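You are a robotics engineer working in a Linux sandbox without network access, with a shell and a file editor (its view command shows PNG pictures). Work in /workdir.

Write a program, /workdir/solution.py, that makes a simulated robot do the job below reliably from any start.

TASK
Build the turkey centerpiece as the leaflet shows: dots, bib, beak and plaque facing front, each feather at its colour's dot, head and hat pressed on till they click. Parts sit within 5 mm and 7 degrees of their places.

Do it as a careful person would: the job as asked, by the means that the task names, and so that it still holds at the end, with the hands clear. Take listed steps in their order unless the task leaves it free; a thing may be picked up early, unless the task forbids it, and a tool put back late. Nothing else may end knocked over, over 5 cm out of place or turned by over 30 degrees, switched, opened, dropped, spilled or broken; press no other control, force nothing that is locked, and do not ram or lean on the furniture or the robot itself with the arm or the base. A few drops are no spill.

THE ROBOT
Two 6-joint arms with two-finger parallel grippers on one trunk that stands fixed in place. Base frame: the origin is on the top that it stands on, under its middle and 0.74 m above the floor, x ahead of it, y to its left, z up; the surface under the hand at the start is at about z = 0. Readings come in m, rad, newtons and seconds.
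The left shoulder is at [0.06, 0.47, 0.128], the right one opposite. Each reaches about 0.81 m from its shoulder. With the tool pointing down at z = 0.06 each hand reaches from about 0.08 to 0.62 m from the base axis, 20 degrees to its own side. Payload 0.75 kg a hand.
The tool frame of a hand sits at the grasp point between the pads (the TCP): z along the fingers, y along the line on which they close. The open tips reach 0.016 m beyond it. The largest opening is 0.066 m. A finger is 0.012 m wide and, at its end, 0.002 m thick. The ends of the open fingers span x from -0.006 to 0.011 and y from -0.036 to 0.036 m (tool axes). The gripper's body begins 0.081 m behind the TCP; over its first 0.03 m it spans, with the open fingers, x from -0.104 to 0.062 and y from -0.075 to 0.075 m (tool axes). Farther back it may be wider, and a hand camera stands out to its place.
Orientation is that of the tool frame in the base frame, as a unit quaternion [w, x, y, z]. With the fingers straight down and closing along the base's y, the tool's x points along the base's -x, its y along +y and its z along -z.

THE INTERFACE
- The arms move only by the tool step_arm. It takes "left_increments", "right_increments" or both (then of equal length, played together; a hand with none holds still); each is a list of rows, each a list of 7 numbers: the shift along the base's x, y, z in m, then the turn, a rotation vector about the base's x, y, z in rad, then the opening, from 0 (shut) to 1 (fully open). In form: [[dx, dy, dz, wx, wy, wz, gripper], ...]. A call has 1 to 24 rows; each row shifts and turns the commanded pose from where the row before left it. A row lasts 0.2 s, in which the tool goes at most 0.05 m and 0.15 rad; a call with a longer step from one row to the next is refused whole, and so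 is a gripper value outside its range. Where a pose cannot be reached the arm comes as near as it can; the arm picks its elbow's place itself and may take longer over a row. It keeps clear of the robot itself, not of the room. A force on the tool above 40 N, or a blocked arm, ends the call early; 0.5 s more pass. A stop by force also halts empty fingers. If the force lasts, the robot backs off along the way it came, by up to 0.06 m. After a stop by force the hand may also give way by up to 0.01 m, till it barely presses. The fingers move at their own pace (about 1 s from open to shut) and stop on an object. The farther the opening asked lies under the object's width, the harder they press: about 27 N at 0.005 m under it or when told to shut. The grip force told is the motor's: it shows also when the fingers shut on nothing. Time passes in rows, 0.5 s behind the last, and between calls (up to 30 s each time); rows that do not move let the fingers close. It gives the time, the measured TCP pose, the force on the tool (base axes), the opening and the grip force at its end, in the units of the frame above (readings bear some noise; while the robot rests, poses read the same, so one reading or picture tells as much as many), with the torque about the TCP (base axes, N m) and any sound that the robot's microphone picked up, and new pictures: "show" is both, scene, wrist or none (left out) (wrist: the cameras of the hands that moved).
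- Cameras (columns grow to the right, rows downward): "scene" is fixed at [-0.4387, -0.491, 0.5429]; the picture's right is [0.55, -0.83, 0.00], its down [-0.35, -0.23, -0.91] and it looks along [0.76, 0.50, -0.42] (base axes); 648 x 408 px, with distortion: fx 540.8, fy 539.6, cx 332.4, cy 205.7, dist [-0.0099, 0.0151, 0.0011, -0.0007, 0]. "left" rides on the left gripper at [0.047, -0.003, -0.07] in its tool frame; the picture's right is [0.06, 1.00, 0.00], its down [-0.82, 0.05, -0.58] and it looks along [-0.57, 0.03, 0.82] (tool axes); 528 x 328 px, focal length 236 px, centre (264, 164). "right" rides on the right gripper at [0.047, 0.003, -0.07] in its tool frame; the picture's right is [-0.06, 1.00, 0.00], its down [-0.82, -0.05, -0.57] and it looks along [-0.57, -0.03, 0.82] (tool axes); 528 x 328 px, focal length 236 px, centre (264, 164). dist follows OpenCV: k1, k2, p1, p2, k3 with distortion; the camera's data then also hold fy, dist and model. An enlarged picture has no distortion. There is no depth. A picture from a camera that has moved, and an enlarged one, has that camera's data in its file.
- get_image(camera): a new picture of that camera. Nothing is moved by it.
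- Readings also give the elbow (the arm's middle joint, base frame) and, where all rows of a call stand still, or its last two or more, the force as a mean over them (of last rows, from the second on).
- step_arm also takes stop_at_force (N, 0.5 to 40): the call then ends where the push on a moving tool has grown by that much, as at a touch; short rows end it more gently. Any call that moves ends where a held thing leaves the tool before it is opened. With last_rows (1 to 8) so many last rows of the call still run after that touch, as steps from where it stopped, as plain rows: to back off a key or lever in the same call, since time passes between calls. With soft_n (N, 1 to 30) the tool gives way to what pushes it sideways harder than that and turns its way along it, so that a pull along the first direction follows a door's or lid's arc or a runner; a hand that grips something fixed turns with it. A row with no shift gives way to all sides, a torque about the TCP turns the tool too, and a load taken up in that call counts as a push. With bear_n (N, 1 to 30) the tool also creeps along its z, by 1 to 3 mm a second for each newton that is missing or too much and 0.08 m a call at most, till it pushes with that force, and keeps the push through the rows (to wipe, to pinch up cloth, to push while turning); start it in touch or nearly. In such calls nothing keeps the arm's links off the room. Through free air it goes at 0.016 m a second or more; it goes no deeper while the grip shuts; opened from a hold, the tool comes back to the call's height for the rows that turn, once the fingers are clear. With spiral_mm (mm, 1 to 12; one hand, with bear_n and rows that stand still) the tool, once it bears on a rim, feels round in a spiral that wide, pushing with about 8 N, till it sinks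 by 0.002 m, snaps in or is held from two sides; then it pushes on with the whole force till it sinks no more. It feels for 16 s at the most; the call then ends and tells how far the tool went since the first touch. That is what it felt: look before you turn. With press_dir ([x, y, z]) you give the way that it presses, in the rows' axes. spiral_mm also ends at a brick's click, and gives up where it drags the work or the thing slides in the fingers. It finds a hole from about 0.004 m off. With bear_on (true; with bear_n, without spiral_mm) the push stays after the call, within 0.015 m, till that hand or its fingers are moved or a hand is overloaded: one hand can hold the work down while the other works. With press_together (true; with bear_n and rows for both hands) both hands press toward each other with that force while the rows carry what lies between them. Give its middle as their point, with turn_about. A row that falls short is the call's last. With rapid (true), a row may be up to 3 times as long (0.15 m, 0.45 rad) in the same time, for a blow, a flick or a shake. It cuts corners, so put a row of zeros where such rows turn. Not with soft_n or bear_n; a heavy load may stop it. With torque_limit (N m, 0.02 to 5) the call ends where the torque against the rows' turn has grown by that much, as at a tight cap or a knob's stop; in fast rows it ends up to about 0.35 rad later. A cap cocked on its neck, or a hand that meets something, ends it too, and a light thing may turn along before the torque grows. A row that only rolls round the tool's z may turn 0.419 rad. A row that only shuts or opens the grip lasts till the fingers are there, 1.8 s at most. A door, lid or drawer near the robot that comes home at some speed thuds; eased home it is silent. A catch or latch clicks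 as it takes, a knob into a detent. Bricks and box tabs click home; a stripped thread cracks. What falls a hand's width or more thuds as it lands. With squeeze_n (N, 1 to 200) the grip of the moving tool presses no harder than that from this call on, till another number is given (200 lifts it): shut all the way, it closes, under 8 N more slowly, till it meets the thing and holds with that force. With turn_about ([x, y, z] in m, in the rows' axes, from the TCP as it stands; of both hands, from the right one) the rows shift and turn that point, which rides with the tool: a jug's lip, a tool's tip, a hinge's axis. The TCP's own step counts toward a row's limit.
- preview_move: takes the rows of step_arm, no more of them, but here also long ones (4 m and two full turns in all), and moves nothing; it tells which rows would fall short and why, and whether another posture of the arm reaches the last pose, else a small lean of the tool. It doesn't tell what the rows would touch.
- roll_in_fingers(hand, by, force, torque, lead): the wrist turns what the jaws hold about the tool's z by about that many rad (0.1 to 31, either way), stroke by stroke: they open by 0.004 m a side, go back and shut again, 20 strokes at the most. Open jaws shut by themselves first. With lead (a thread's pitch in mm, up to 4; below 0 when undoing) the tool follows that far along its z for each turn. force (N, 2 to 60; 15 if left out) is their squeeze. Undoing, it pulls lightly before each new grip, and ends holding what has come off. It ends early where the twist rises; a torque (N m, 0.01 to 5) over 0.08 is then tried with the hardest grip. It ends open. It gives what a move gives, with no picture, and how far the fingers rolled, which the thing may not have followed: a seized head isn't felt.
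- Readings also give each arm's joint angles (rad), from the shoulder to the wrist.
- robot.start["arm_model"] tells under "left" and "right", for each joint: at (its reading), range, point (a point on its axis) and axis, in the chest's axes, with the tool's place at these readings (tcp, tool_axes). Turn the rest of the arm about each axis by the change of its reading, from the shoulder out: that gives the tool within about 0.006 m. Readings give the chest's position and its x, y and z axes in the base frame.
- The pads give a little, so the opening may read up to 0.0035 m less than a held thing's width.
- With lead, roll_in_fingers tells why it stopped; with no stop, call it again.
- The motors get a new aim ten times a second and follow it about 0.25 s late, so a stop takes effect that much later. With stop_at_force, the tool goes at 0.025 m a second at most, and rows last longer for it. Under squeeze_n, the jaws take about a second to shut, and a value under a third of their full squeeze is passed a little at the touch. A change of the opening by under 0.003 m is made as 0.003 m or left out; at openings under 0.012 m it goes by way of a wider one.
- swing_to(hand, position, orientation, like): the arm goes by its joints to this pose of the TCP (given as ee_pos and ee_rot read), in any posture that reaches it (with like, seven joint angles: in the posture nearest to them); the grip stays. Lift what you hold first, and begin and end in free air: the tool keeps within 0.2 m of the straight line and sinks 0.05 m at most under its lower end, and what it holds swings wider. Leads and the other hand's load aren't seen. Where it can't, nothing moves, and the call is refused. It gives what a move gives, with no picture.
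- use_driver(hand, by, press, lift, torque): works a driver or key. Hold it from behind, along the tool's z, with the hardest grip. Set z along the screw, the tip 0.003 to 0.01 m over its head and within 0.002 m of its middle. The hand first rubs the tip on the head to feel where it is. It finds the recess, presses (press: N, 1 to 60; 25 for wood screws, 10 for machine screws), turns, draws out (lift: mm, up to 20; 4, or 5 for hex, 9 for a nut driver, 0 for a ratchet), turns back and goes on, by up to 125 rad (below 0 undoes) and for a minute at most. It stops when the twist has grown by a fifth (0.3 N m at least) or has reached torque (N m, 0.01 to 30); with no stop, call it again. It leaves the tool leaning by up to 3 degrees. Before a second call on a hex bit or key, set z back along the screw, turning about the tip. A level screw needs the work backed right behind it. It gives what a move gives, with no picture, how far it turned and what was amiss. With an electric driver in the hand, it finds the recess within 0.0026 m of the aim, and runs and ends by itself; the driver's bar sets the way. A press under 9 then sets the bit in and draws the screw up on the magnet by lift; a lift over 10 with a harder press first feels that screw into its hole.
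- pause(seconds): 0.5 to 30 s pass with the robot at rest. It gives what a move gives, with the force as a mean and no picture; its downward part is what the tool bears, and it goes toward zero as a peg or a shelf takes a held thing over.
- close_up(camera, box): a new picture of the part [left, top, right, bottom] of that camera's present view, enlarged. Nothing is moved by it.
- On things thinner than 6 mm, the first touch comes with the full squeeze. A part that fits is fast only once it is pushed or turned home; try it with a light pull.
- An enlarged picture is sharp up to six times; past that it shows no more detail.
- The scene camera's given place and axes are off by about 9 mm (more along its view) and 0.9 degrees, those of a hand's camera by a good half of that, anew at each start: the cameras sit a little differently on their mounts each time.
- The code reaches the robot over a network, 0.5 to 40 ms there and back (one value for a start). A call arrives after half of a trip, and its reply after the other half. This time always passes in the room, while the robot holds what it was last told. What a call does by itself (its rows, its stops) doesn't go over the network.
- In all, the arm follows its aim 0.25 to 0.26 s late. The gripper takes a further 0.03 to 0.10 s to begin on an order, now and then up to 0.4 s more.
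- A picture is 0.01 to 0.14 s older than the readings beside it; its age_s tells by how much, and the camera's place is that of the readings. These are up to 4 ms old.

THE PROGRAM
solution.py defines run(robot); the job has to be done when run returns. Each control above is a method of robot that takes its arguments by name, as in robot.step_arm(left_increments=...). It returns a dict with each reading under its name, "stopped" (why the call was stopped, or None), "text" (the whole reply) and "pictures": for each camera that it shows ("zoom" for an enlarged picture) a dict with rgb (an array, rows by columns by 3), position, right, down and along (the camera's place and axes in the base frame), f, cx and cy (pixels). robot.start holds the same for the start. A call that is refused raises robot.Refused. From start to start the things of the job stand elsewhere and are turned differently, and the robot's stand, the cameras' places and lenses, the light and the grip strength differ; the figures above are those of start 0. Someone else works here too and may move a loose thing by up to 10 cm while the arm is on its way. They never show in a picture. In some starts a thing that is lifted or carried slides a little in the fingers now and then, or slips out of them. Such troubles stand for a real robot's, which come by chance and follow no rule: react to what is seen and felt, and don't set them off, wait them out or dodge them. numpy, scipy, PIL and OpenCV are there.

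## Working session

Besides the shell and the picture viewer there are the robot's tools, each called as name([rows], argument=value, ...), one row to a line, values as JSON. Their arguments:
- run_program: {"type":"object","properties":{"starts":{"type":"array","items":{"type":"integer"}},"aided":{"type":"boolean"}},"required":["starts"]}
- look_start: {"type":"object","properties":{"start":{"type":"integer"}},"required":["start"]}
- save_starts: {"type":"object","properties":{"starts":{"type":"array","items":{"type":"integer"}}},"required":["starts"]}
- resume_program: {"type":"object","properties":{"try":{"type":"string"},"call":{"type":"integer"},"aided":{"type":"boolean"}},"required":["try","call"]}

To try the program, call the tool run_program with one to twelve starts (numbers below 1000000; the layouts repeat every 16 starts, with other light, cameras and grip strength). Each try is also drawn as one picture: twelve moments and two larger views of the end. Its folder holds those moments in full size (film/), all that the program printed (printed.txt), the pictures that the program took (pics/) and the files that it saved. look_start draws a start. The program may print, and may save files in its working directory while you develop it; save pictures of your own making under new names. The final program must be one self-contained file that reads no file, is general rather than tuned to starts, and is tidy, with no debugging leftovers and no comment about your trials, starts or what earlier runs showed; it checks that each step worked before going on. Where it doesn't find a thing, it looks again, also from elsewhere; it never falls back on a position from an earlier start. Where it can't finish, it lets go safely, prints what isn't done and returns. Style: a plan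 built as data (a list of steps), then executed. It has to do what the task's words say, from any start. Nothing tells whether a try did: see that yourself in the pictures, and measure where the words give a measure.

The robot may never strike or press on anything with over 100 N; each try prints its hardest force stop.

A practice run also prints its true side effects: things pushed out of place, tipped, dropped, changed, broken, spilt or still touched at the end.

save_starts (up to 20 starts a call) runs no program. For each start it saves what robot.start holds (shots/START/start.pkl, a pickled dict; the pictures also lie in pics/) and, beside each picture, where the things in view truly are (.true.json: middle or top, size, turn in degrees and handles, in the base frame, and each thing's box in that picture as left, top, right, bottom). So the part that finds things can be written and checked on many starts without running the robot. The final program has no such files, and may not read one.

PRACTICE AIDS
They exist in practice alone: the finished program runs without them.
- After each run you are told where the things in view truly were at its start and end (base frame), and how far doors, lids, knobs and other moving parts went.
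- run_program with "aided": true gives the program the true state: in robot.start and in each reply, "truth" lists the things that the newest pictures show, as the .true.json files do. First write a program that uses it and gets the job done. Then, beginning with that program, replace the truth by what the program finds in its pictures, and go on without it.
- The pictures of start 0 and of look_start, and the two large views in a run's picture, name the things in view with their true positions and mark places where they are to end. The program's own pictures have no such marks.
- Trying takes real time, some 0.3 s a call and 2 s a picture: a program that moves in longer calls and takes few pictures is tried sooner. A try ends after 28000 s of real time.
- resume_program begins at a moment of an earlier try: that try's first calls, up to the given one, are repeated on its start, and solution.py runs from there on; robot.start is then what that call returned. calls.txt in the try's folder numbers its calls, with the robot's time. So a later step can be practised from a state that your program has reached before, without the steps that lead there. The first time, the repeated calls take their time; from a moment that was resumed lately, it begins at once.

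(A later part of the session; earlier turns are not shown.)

```bash
cd /workdir && ls && wc -l src/*.py && cat build.sh
```

```text
build.sh
dev
mont.py
pics
runs
shots
show_layouts.py
solution.py
src
start0
   105 src/10_geometry.py
   140 src/20_solids.py
   128 src/30_shapes.py
   265 src/40_vision.py
    19 src/42_paints.py
   206 src/50_arm.py
   213 src/60_room.py
    81 src/62_calibration.py
   221 src/64_search.py
    87 src/70_grips.py
   122 src/72_handling.py
    70 src/74_aligning.py
   251 src/76_seating.py
    64 src/77_pressing.py
   120 src/78_plinth.py
    91 src/80_plan.py
  2183 total
#!/bin/bash
# build.sh [dev files...]: solution.py = src + optional dev files
cd /workdir; cat src/*.py "$@" > solution.py; python3 -c "import ast;ast.parse(open('solution.py').read())"
```

```bash
cd /workdir && cat src/76_seating.py
```

```text
# ---------------------------------------------------------------- putting a held part into its seat

@dataclass
class Seat:
    """A part's pose on its base, how deep it goes in, and in how many turns it looks the same.
    foot gives the half sizes of a sharp-edged foot; a part without one has a lead-in of its own."""
    part: str
    base: str
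    pose: np.ndarray
    depth: float
    turns: int = 1
    foot: tuple = ()
    clicks: bool = False

    def goals(self, room):
        return [room.things[self.base].pose @ self.pose @ turn(EZ, 2 * np.pi * k / self.turns) for k in range(self.turns)]

    def nearest_goal(self, room):
        return min(self.goals(room), key=lambda goal: apart(goal, room.things[self.part].pose)[1])

    def miss(self, room):
        """The step from the seat to the part, in the seat's axes."""
        return offset(np.eye(4), inverse(self.nearest_goal(room)) @ room.things[self.part].pose)

    def holds(self, room):
        """Whether the part is all the way in the seat, and straight."""
        miss = self.miss(room)
        angles = miss[3:5] if self.turns > 2 else miss[3:]
        return np.linalg.norm(miss[:2]) < 4.5 * MM and miss[2] < 3.5 * MM and np.linalg.norm(angles) < 6.5 * DEG

    def bears(self, room):
        """Whether the part is in the seat, or, if it has yet to click, rests on its peg."""
        miss = self.miss(room)
        on_peg = np.linalg.norm(miss[:2]) < 4 * MM and miss[2] < self.depth + 2 * MM and np.linalg.norm(miss[3:5]) < 15 * DEG
        return room.things[self.part].base is room.things[self.base] and (on_peg if self.clicks else self.holds(room))


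FAN = Seat("fan", "plinth", shift(0, 56 * MM, 21 * MM), 11 * MM, foot=(66, 9.3))
FEATHERS = [Seat(f"{colour} feather", "fan", fan_spoke(colour) @ shift(z=43 * MM), 23 * MM, turns=2)
            for colour in ("yellow", "green", "orange", "red", "purple", "teal", "pink")]
BODY = Seat("body", "plinth", shift(0, -2 * MM, 21 * MM), 11 * MM, foot=(20, 14))
HEAD = Seat("head", "body", shift(z=84 * MM), 7 * MM, clicks=True)
HAT = Seat("hat", "head", shift(z=35.7 * MM), 7 * MM, turns=24, clicks=True)
PLAQUE = Seat("plaque", "plinth", shift(0, -60 * MM, 21 * MM), 11 * MM, foot=(60, 6))
SEATS = [FAN, *FEATHERS, BODY, HEAD, HAT, PLAQUE]


def entry(seat, signs):
    """A part's poses, seen from its seat: those that lead up to the rim, and those within it.
    A sharp foot dips one corner in, slantwise, finds the two walls there, and then comes upright."""
    if not seat.foot:
        inside = seat.depth - (3 if seat.clicks else 7) * MM
        return [shift(z=seat.depth + height * MM) for height in (12, 8, 4)], [shift(z=inside)]
    foot = np.array(seat.foot) * MM
    lean, press = np.minimum(np.arcsin(2 * MM / foot + 0.028), 15 * DEG), 1.2 * MM + foot / 60
    tilted = turn(EY, signs[0] * lean[0]) @ turn(EX, -signs[1] * lean[1]) @ shift(*(-foot * signs))
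    poses = [shift(*(signs * (foot + np.minimum(-foot * np.sin(lean) - height, press))), seat.depth + height) @ tilted
             for height in np.array([11, 7, 3, -5.5]) * MM]
    return poses[:3], [poses[3], shift(*(signs * press), seat.depth - 5.5 * MM), shift(*(signs * press), 1 * MM)]


def track_plinth(room, arm, doubt=4 * MM):
    """Follows the plinth, which slides a little when a part is pushed into it. Tells whether it was seen."""
    plinth = room.things["plinth"]
    view = room.look(arm, carry(plinth.pose, plinth.shape.points), 15 + doubt / MM)
    cov = shaky(view, plinth.pose, 1 * MM, 0.3 * DEG) + spread([doubt, doubt, 0], [0, 0, doubt / 0.11])
    found = room.sight(view, plinth, cov)
    if found.support > 0.45:
        plinth.put(level(nudge(plinth.pose, cov @ np.linalg.solve(cov + found.noise, offset(plinth.pose, found.pose)))))
    return found.support > 0.45


def confirm_plinth(room, arm):
    """Follows the plinth over a longer way, and gives it up for lost if it isn't seen."""
    if not track_plinth(room, arm, 10 * MM):
        room.things["plinth"].forget()
        raise Setback("the plinth is not where it was")


class Seating:
    """One arm fits the part that it holds into a slot while the other watches."""

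    def __init__(self, room, arm, seat, goal):
        self.room, self.arm, self.watcher, self.seat = room, arm, arm.partner, seat
        self.part, self.base = room.things[seat.part], room.things[seat.base]
        self.local = inverse(self.base.pose) @ goal
        self.hover = self.above = self.within = self.posts = None

    @property
    def goal(self):
        return self.base.pose @ self.local

    @property
    def miss(self):
        """Where the part is, seen from its seat."""
        return (inverse(self.goal) @ self.part.pose)[:3, 3]

    def tool_for(self, pose):
        return self.goal @ pose @ inverse(self.part.local)

    def draw_near(self):
        """Chooses the way into the seat and the places to watch from, and brings the part over the seat."""
        room, arm, seat = self.room, self.arm, self.seat
        corners = itertools.product((-1, 1), repeat=2) if seat.foot else [(1, 1)]
        ways = [entry(seat, np.array(signs)) for signs in corners]
        options = [(arm, arm.hold, [self.tool_for(pose) for pose in above + within], above, within)
                   for above, within in ways]
        tools, self.above, self.within = (best_of(room, self.part, options) or options[0])[2:]
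        self.hover = self.above.pop(0)
        self.posts = watch_posts(room, arm, self.base, self.goal @ self.hover,
                                 [tools[0], tools[3], *way_in(self.tool_for(np.eye(4)))])
        room.go(arm, arm.reach(self.tool_for(shift(z=8 * MM) @ self.hover)))
        arm.glide(self.tool_for(self.hover))

    def line_up(self, slide, twist, pivot):
        """Measures the part against its base from two sides and from the hand that holds it, given how far
        it may have slid, twisted and pivoted between the pads. Tells whether it was seen well enough."""
        to_part = lever(self.part.pose[:3, 3] - self.arm.pose[:3, 3])
        cov = spread(slide, twist) + to_part @ spread(0, [0, pivot, 0], self.arm.pose[:3, :3]) @ to_part.T
        gauge = Gauge(self.room, self.part, self.base, cov)
        for post in sorted(self.posts, key=lambda joints: travel(joints, self.watcher.joints)):
            self.room.peer(self.watcher, post)
            gauge.look(self.watcher)
        gauge.look(self.arm)
        return gauge.doubt < 1.5 * MM

    def insert(self):
        """Leads the part past the rim and pushes it down; tells whether it got there."""
        for pose in self.above:
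            self.arm.glide(self.tool_for(pose))
        for pose in self.within:
            self.arm.glide(self.tool_for(pose), 2.5 * MM, touching=True)
        for beyond in (2, 5, 8) if self.miss[2] < self.seat.depth - 3 * MM else ():
            aside, height = np.clip(self.miss[:2], -2 * MM, 2 * MM), self.miss[2]
            self.arm.glide(self.tool_for(shift(*aside, -beyond * MM)), 2.5 * MM, touching=True)
            if self.miss[2] < 1.5 * MM or height - 0.7 * MM < self.miss[2] < 3 * MM:
                break
        return self.miss[2] < self.seat.depth / 2 and np.linalg.norm(self.miss[:2]) < 10 * MM

    def back_off(self):
        way_out = self.goal[:3, 2] * (self.hover[2, 3] - self.miss[2])
        self.arm.glide(shift(*way_out) @ self.arm.pose, 4 * MM, touching=True)
        self.arm.glide(self.tool_for(self.hover))
        track_plinth(self.room, self.watcher)

    def fit_part(self):
        self.draw_near()
        for failures in range(3):
            if not self.arm.grips:
                raise Setback(f"the {self.part.name} has slipped out of the fingers")
            if self.line_up(3 * MM, (5 if self.seat.clicks else 2) * DEG, (4 if failures else 2) * DEG):
                if self.insert():
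                    return
                self.back_off()
            else:
                confirm_plinth(self.room, self.watcher)
        raise Setback(f"the {self.part.name} does not go into its place")


def bear_down(room, arm, tool):
    """Pushes down at a tool pose, ever harder, till something clicks or gives way; tells whether it clicked."""
    clicks = room.line.clicks
    for push in range(4, 37, 4):
        arm.follow([arm.reach(tool)], touching=True, push=push)
        miss = offset(tool, arm.pose)
        if room.line.clicks > clicks or np.linalg.norm(miss[:2]) > 6 * MM or miss[2] < -5 * MM:
            break
    arm.follow([arm.joints], touching=True)
    return room.line.clicks > clicks


class PegSeating(Seating):
    """The same for a part that goes on a peg."""

    def sight_base(self, pose):
        view = self.room.look(self.watcher, carry(pose, self.base.shape.points), 20)
        cov = shaky(view, pose, 0.5 * MM, 0.2 * DEG) + spread([1 * MM, 1 * MM, 4 * MM], 1 * DEG)
        return self.room.sight(view, self.base, cov, pose)

    def base_follows(self):
        """Gives the part a tug too short to pull its base out of the plinth, and tells whether that rises too."""
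        self.room.peer(self.watcher, self.posts[-1])
        before = self.sight_base(self.base.pose)
        self.arm.glide(shift(z=6 * MM) @ self.arm.pose, 2.5 * MM, touching=True)
        after = self.sight_base(before.pose)
        sight_line = unit(self.base.middle - (self.watcher.pose @ self.watcher.mount)[:3, 3])
        upward = EZ - sight_line[2] * sight_line
        rise = (carry(after.pose, self.base.shape.centre) - carry(before.pose, self.base.shape.centre)) @ upward
        return rise / upward[2] > 1.5 * MM and after.support > max(0.5, before.support - 0.1)

    def engage(self):
        """Sets the part on with a light push; tells whether the peg has entered its hole."""
        arm, depth, clicks = self.arm, self.seat.depth, self.room.line.clicks
        arm.glide(self.tool_for(shift(z=depth + 6 * MM)))
        arm.settle(self.tool_for(shift(z=depth + 2.5 * MM)), tries=6)
        inside = self.tool_for(self.within[0])
        for push in (1, 3, 6):
            arm.glide(inside, 2.5 * MM, touching=True, push=push)
        arm.follow([arm.joints], touching=True, push=1)
        if self.room.line.clicks > clicks or self.miss[2] < depth - 3.5 * MM:
            return True
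        self.line_up(1.5 * MM, 2 * DEG, 2 * DEG)
        if self.miss[2] + 0.4 * np.linalg.norm(self.miss[:2]) < depth + 0.3 * MM:
            return True
        return self.base_follows()

    def insert(self):
        clicks = self.room.line.clicks
        engaged = self.engage()
        if engaged and self.room.line.clicks == clicks:
            self.arm.glide(self.tool_for(self.within[0]), 2.5 * MM, touching=True, push=2)
            bear_down(self.room, self.arm, self.tool_for(np.eye(4)))
        self.part.clicked = self.room.line.clicks > clicks
        return engaged


def examine(room, seat, arm=None, enough=None):
    """Measures a part that stands free against its base, from ever new sides, till it is seen to be right.
    The first look is from where the given arm is."""
    part, base = room.things[seat.part], room.things[seat.base]
    gauge, tried = Gauge(room, part, base, spread(2.5 * MM, np.array([3, 3, 10 if seat.clicks else 3]) * DEG)), []
    for _ in range(5):
        gauge.look(arm or go_and_see(room, part, part.pose, tried, (30, 42, 55), bool(part.shape.tells)))
        arm, sure = None, gauge.seen and (seat.turns > 2 or gauge.cov[5, 5] < (2.5 * DEG) ** 2)
        if gauge.looks > 2 or sure and (enough or seat.holds)(room):
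            break
    if not gauge.seen:
        part.forget()
        raise Setback(f"the {part.name} is gone from its place")


def mount(room, seat):
    """Carries a part to its seat, fits it, lets go, and makes sure that it sits there."""
    part, base = room.things[seat.part], room.things[seat.base]
    place_plinth(room)
    if part.clicked or seat.bears(room):
        return
    arm, goal = pick_up(room, part, seat.goals(room), seat.depth)
    seating = (PegSeating if seat.clicks else Seating)(room, arm, seat, goal)
    seating.fit_part()
    height = np.clip(seating.miss[2], 0, 6 * MM) if seat.clicks and not part.clicked else 0
    let_go(arm, base)
    part.put(seating.goal @ shift(z=height), base)
    track_plinth(room, arm.partner)
    examine(room, seat, arm.partner, seat.bears)
    if not seat.bears(room):
        raise Setback(f"the {part.name} does not sit right")
    if not seat.clicks:
        part.put(seat.nearest_goal(room), base)
```

```bash
cd /workdir && cat src/10_geometry.py src/20_solids.py src/30_shapes.py
```

```text
import itertools
from contextlib import suppress
from dataclasses import dataclass, field, replace
from functools import cached_property, lru_cache

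import cv2
import numpy as np
from scipy.optimize import least_squares, linear_sum_assignment
from scipy.spatial import ConvexHull
from scipy.spatial.distance import cdist
from scipy.spatial.transform import Rotation

MM = 0.001
DEG = np.pi / 180
EX, EY, EZ = np.eye(3)


# ---------------------------------------------------------------- poses (4 x 4 matrices)

def unit(v):
    return v / np.maximum(np.linalg.norm(v, axis=-1, keepdims=True), 1e-12)


def shift(x=0.0, y=0.0, z=0.0):
    pose = np.eye(4)
    pose[:3, 3] = x, y, z
    return pose


def turn(axis, angle):
    pose = np.eye(4)
    pose[:3, :3] = cv2.Rodrigues(np.asarray(axis, float) * angle)[0]
    return pose


def frame(rotation, origin):
    pose = shift(*origin)
    pose[:3, :3] = rotation
    return pose


def inverse(pose):
    return frame(pose[:3, :3].T, -pose[:3, :3].T @ pose[:3, 3])


def carry(pose, points):
    return np.asarray(points) @ pose[:3, :3].T + pose[:3, 3]


def nudge(pose, step):
    """The pose shifted by step[:3] and turned about its own origin by step[3:], in outer axes."""
    return frame(cv2.Rodrigues(np.array(step[3:], float))[0] @ pose[:3, :3], pose[:3, 3] + step[:3])


def offset(pose, other):
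    """The step that nudges pose into other."""
    spin = Rotation.from_matrix(other[:3, :3] @ pose[:3, :3].T).as_rotvec()
    return np.r_[other[:3, 3] - pose[:3, 3], spin]


def apart(pose, other):
    """Distance and angle between two poses."""
    step = offset(pose, other)
    return np.linalg.norm(step[:3]), np.linalg.norm(step[3:])


def between(pose, other, spacing=2 * MM):
    """Evenly spaced poses from just after pose up to other."""
    step = offset(pose, other)
    count = int(max(np.linalg.norm(step[:3]), 0.15 * np.linalg.norm(step[3:])) / spacing) + 1
    return [nudge(pose, step * k / count) for k in range(1, count + 1)]


def pointing(along, across, origin):
    """The pose whose z runs along one direction and whose y lies nearest to another."""
    z = unit(np.asarray(along, float))
    x = unit(np.cross(across, z))
    return frame(np.c_[x, np.cross(z, x), z], origin)


def bearing(azimuth, elevation):
    return np.array([np.cos(azimuth) * np.cos(elevation), np.sin(azimuth) * np.cos(elevation), np.sin(elevation)])


def heading(pose):
    return np.arctan2(pose[1, 0], pose[0, 0])


def level(pose):
    """The pose stood upright on the table."""
    return shift(*pose[:2, 3]) @ turn(EZ, heading(pose))


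def spread(place, angle, axes=np.eye(3)):
    """Covariance of a step, from standard deviations along and about the given axes."""
    both = np.kron(np.eye(2), axes)
    sigma = np.r_[np.broadcast_to(place, 3), np.broadcast_to(angle, 3)]
    return both @ np.diag(sigma ** 2) @ both.T


def lever(arm):
    """Maps a step about one point to the same step about a point that lies arm away from it."""
    matrix = np.eye(6)
    matrix[:3, 3:] = np.cross(np.eye(3), arm).T
    return matrix


# ---------------------------------------------------------------- shapes made of convex solids

class Solid:
    """A convex piece of one paint."""

    def __init__(self, points, paint, outlined=True):
        self.points, self.paint, self.outlined = np.asarray(points, float), paint, outlined
        self.planes = np.unique(ConvexHull(self.points).equations.round(7), axis=0)
        self.centre = (self.points.max(0) + self.points.min(0)) / 2
        self.radius = np.linalg.norm(self.points - self.centre, axis=1).max()

    def hit(self, eye, rays):
        """Distance along each unit ray at which it enters the solid; infinite where it misses."""
        depth = np.full(len(rays), np.inf)
        to_centre = self.centre - eye
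        near = np.nonzero(to_centre @ to_centre - (rays @ to_centre) ** 2 < self.radius ** 2)[0]
        if len(near):
            slope = rays[near] @ self.planes[:, :3].T
            cut = -(self.planes[:, :3] @ eye + self.planes[:, 3]) / np.where(slope == 0, 1e-12, slope)
            enter = np.where(slope < 0, cut, -np.inf).max(1)
            leave = np.where(slope >= 0, cut, np.inf).min(1)
            depth[near] = np.where((enter < leave) & (enter > 0), enter, np.inf)
        return depth

    def skin(self, spacing):
        """Points all over the surface, about so far apart."""
        found = [self.points]
        for corners in self.points[ConvexHull(self.points).simplices]:
            count = int(1.5 * cdist(corners, corners).max() / spacing) + 1
            shares = [(a, b, count - a - b) for a in range(count + 1) for b in range(count + 1 - a)]
            found.append(np.array(shares) @ corners / count)
        found = np.vstack(found)
        return found[np.unique(np.floor(found / spacing), axis=0, return_index=True)[1]]


@dataclass
class Mark:
    """A closed line on a surface (a hole's rim, a painted patch), anticlockwise seen from outside."""
    points: np.ndarray
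    inner: str
    outer: str
    hole: bool = False
    facing: np.ndarray = field(init=False)

    def __post_init__(self):
        self.facing = unit(np.cross(self.points, np.roll(self.points, -1, 0)).sum(0))


class Shape:
    def __init__(self, solids, marks=(), creases=(), tells=()):
        """creases: sharp edges as (end, other end, one face's normal, the other's, paint).
        tells: small patches that only the front bears, as (points, normal, paint)."""
        self.solids, self.marks, self.creases, self.tells = list(solids), list(marks), list(creases), list(tells)
        self.points = np.vstack([solid.points for solid in self.solids])
        self.centre = (self.points.max(0) + self.points.min(0)) / 2
        self.radius = np.linalg.norm(self.points - self.centre, axis=1).max()

    @cached_property
    def skin(self):
        return np.vstack([solid.skin(np.clip(solid.radius / 4, 5 * MM, 18 * MM)) for solid in self.solids])

    @cached_property
    def probes(self):
        """Points spread evenly just under the surface that shows."""
        skin = np.vstack([solid.skin(self.radius / 20) for solid in self.solids if solid.paint != "any"])
        return np.random.default_rng(0).permutation(0.92 * skin + 0.08 * skin.mean(0))[:150]


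FAR_SIDE, SUPPLY_HEIGHT = 0.65, 0.15


class Obstacles:
    """The table top, the supplies along its far side and some placed shapes,
    ready for asking how near points come to them."""

    def __init__(self, things):
        placed = [(solid, pose) for shape, pose in things for solid in shape.solids]
        self.centres = np.array([carry(pose, solid.centre) for solid, pose in placed])
        self.radii = np.array([solid.radius for solid, _ in placed])
        self.planes = [solid.planes @ inverse(pose) for solid, pose in placed]

    def gap(self, points, enough=40 * MM):
        least = min(enough, points[:, 2].min(), np.maximum(FAR_SIDE - points[:, 0], points[:, 2] - SUPPLY_HEIGHT).min())
        outside = cdist(self.centres, points) - self.radii[:, None]
        for index in np.nonzero(outside.min(1) < least)[0]:
            near, planes = points[outside[index] < least], self.planes[index]
            if len(near):
                least = min(least, (near @ planes[:, :3].T + planes[:, 3]).max(1).min())
        return least


# The builders below take millimetres and give points in metres.

def box(x, y, z):
    return np.array(list(itertools.product(x, y, z))) * MM


def oblong(half_x, half_y, y=0.0, z=0.0):
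    return np.array([[-half_x, y - half_y, z], [half_x, y - half_y, z],
                     [half_x, y + half_y, z], [-half_x, y + half_y, z]]) * MM


def ring(radius, z=0.0, count=24):
    angle = np.arange(count) * 2 * np.pi / count
    return np.c_[radius * np.cos(angle), radius * np.sin(angle), np.full(count, z)] * MM


def lathe(profile, count=24):
    return np.vstack([ring(radius, z, count) for radius, z in profile])


def ellipsoid(centre, radii, count=20):
    angle = np.linspace(0.06, np.pi - 0.06, count // 2 + 2)
    return lathe(zip(np.sin(angle), np.cos(angle)), count) * radii + np.array(centre) * MM


def slab(outline, half):
    """An outline in the x-z plane, made thick along y."""
    return np.array([[x, y, z] for y in (-half, half) for x, z in outline]) * MM


def slab_creases(outline, half, paint):
    """The rims of both faces of a slab whose outline runs anticlockwise in x, z."""
    found = []
    for (x0, z0), (x1, z1) in zip(outline, np.roll(outline, -1, 0)):
        side = unit(np.array([z1 - z0, 0, x0 - x1]))
        for sign in (-1, 1):
            ends = np.array([[x0, sign * half, z0], [x1, sign * half, z1]]) * MM
            found.append((*ends, side, sign * EY, paint))
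    return found


def block(length, width, height, paint):
    """The solid and the creases of a block that stands on the origin."""
    outline = np.array([[length / 2, 0], [length / 2, height], [-length / 2, height], [-length / 2, 0]])
    across = [(np.array([x, -width / 2, z]) * MM, np.array([x, width / 2, z]) * MM,
               np.sign(x) * EX, EZ if z else -EZ, paint) for x, z in outline]
    return Solid(slab(outline, width / 2), paint), slab_creases(outline, width / 2, paint) + across


# ---------------------------------------------------------------- the kit (each part's front is its -y)

COLOURS = ("purple", "red", "orange", "yellow", "green", "teal", "pink")
HOLDER_SLOTS = [(x * MM, -45 * MM) for x in (-93, -31, 31, 93)] + [(x * MM, 45 * MM) for x in (-62, 0, 62)]


def fan_spoke(colour):
    """The pose on the fan whose z runs from the hub out through that colour's slot."""
    return shift(z=16 * MM) @ turn(EY, (COLOURS.index(colour) - 3) * 20 * DEG)


def plinth_shape():
    """Only the rims of its top are gone by, as its foot is lost in its own shadow."""
    holes = [oblong(66.5, 10, 56, 32), oblong(20.5, 14.5, -2, 32), oblong(60.5, 6.5, -60, 32)]
    marks = [Mark(oblong(105, 82, 0, 32), "walnut", "either")] + [Mark(hole, "walnut", "walnut", True) for hole in holes]
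    return Shape([Solid(box((-105, 105), (-82, 82), (0, 32)), "walnut", outlined=False)], marks)


def fan_shape(radius=66, hub=16, half=9.3, slot=(6.8, 4.5), dot=(54.4, 6.05)):
    angle = np.linspace(0, np.pi, 25)
    outline = np.r_[[[radius, 0]], np.c_[radius * np.cos(angle), hub + radius * np.sin(angle)], [[-radius, 0]]]
    marks, tells = [], []
    for colour in COLOURS:
        spoke = fan_spoke(colour)
        face = spoke @ shift(0, -half * MM, dot[0] * MM) @ turn(EX, 90 * DEG)
        marks += [Mark(carry(spoke, oblong(*slot, 0, radius - 0.2)), "beech", "beech", True),
                  Mark(carry(face, ring(dot[1], 0, 16)), colour, "white")]
        tells.append((carry(face, ring(2.5, 0, 4)), -EY, colour))
    return Shape([Solid(slab(outline, half), "beech")], marks, slab_creases(outline, half, "beech"), tells)


def feather_shape(colour, side=((7.5, 24.5), (12.8, 54.5), (15.5, 85), (14.4, 100.6), (9.4, 113.1), (2.7, 119)),
                  half=3.7, quill=(5.45, 3.75), tip=(3.7, 3, 2)):
    outline = np.array([*side, *[(-x, z) for x, z in side[::-1]]])
    stem = np.r_[oblong(*tip[:2]), oblong(*quill, 0, tip[2]), oblong(*quill, 0, side[0][1])]
    return Shape([Solid(slab(outline, half), colour), Solid(stem, "peg")], [], slab_creases(outline, half, colour))


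def peg(bottom, top):
    return Solid(lathe([(2.5, bottom), (2.5, top - 1), (1.5, top)], 12), "peg")


def body_shape(belly=((16, 12.5), (22.1, 18.8), (25.6, 35), (24.8, 47.5), (21, 55.4), (16.4, 64), (9.6, 73)),
               neck=(9.6, 83.8), wing=(25.4, 39.1, 4.35, 14.8, 19.4), bib=(-21.5, 37.3, 13.85, 4.8, 17.2)):
    foot, creases = block(40, 28, 12.5, "foot")
    solids = [Solid(lathe(belly), "brown"), Solid(lathe([(neck[0], 70), neck]), "brown"), foot, peg(80, 91),
              Solid(ellipsoid((0, *bib[:2]), bib[2:]), "cream")]
    solids += [Solid(ellipsoid((sign * wing[0], 0, wing[1]), wing[2:]), "wing") for sign in (-1, 1)]
    tells = [(box((x,), (-25,), (bib[1] + z,)), unit(np.array([x, -20, z])), "cream")
             for x, z in ring(10, 0, 10)[:, :2] / MM]
    return Shape(solids, [Mark(ring(*neck), "brown", "brown")], creases, tells)


def head_shape(middle=16, radius=19, collar=(6, 35.7), top=42.5, beak=(5.2, 28.8, 16), eye=(24, 22.2, 4.2, 2)):
    cone = np.r_[ring(beak[0], 17, 12), ring(0.4, beak[1], 6)]
    angle = np.linspace(np.arccos(middle / radius), np.pi - 0.1, 16)
    ball = lathe(zip(radius * np.sin(angle), middle - radius * np.cos(angle)), 32)
    forward = shift(z=beak[2] * MM) @ turn(EX, 90 * DEG)
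    solids = [Solid(ball, "face"), Solid(lathe([(collar[0], 30), collar]), "face"),
              peg(34, top), Solid(carry(forward, cone), "beak"),
              Solid(ellipsoid((3, -18, 8.5), (2.5, 2.5, 5), 12), "any", outlined=False)]
    marks = []
    for sign in (-1, 1):
        socket = shift(z=middle * MM) @ turn(EZ, sign * eye[0] * DEG) @ turn(EX, (90 - eye[1]) * DEG)
        marks += [Mark(carry(socket, ring(eye[2], radius - 0.3, 12)), "white", "face"),
                  Mark(carry(socket, ring(eye[3], radius + 0.2, 12)), "black", "white")]
    tells = [(point[None], unit(point - carry(forward, 15 * MM * EZ)), "beak")
             for point in carry(forward, lathe([(3, 20), (1.9, 23), (0.7, 26)], 6))]
    return Shape(solids, marks, [], tells)


def hat_shape(brim=(21, 2.4), band=(13.8, 13.15, 9), crown=(11.75, 26.4)):
    solids = [Solid(lathe([(brim[0], 0), brim], 32), "black"),
              Solid(lathe([(band[0], brim[1]), band[1:]], 32), "gold"),
              Solid(lathe([band[1:], crown], 32), "black")]
    return Shape(solids)


def plaque_shape():
    solid, creases = block(120, 12, 36, "cream")
    letters = [(box(np.arange(x - 7, x + 7, 0.5), (-6,), (23,)), -EY, "ink") for x in range(-45, 46, 15)]
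    return Shape([solid], [], creases, letters)


def holder_shape():
    solid, creases = block(236, 130, 26, "pine")
    return Shape([solid], [], creases)


def leaflet_shape(front=-96, top=(56, 265), back=97):
    board = np.r_[box((-210, 210), (front, front + 3), (0,)), box((-210, 210), (top[0], top[0] + 3), top[1:])]
    stand = np.r_[box((-205, 205), (front + 10, back), (0,)), box((-205, 205), top[:1], (top[1] - 30,))]
    return Shape([Solid(board, "paper"), Solid(stand, "any", outlined=False)])


# ---------------------------------------------------------------- the robot's own parts

def finger_piece(*levels):
    """Part of the +y finger, from cross-sections (z, least x, most x, inner y, outer y)."""
    return np.vstack([box(level[1:3], level[3:], level[:1]) for level in levels])


TIP_END, TIP_ROOT = (16, -1.6, 8.2, -0.15, 1.4), (-12, -11.5, 14.1, 2.55, 12.7)
FINGER = Shape([Solid(finger_piece(TIP_END, TIP_ROOT), "finger"),
                Solid(finger_piece((-12, -11.7, 14.3, 2.3, 13), (-52, -29, 29, 3, 23), (-81, -22, 22, 3, 23)),
                      "finger", outlined=False)])
PALM = Shape(Solid(box(*span), "finger", outlined=False) for span in (
    ((-24, 24), (-76, 76), (-114, -81)), ((24, 64), (-10, 10), (-92, -66)),
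    ((-106, -50), (-28, 28), (-146, -92)), ((-50, 28), (-28, 28), (-200, -114))))
FOREARM = Shape([Solid(lathe([(30, -35), (48, 0), (50, 320), (28, 350)], 10), "finger", outlined=False)])
UPPER_ARM = Shape([Solid(box((-70, 25), (-32, 32), (120, 330)), "finger", outlined=False)])
ARM_BASE = Shape([Solid(lathe([(112, 0), (112, 12), (75, 80), (60, 165)], 12), "finger", outlined=False)])
POLE = Shape([Solid(lathe([(55, 0), (55, 50), (40, 110)], 12), "finger", outlined=False),
              Solid(np.r_[ring(32, 60, 8), ring(45, 700, 8) - 0.18 * EX], "finger", outlined=False)])


def finger_points(points, opening):
    """Points of one finger, placed on both fingers of a hand that stands so far open."""
    return [(points + EY * opening / 2) * [1, sign, 1] for sign in (1, -1)]


@lru_cache(maxsize=64)
def hand_shape(opening):
    fingers = [Solid(points, solid.paint, solid.outlined)
               for solid in FINGER.solids for points in finger_points(solid.points, opening)]
    return Shape(fingers + PALM.solids)
```

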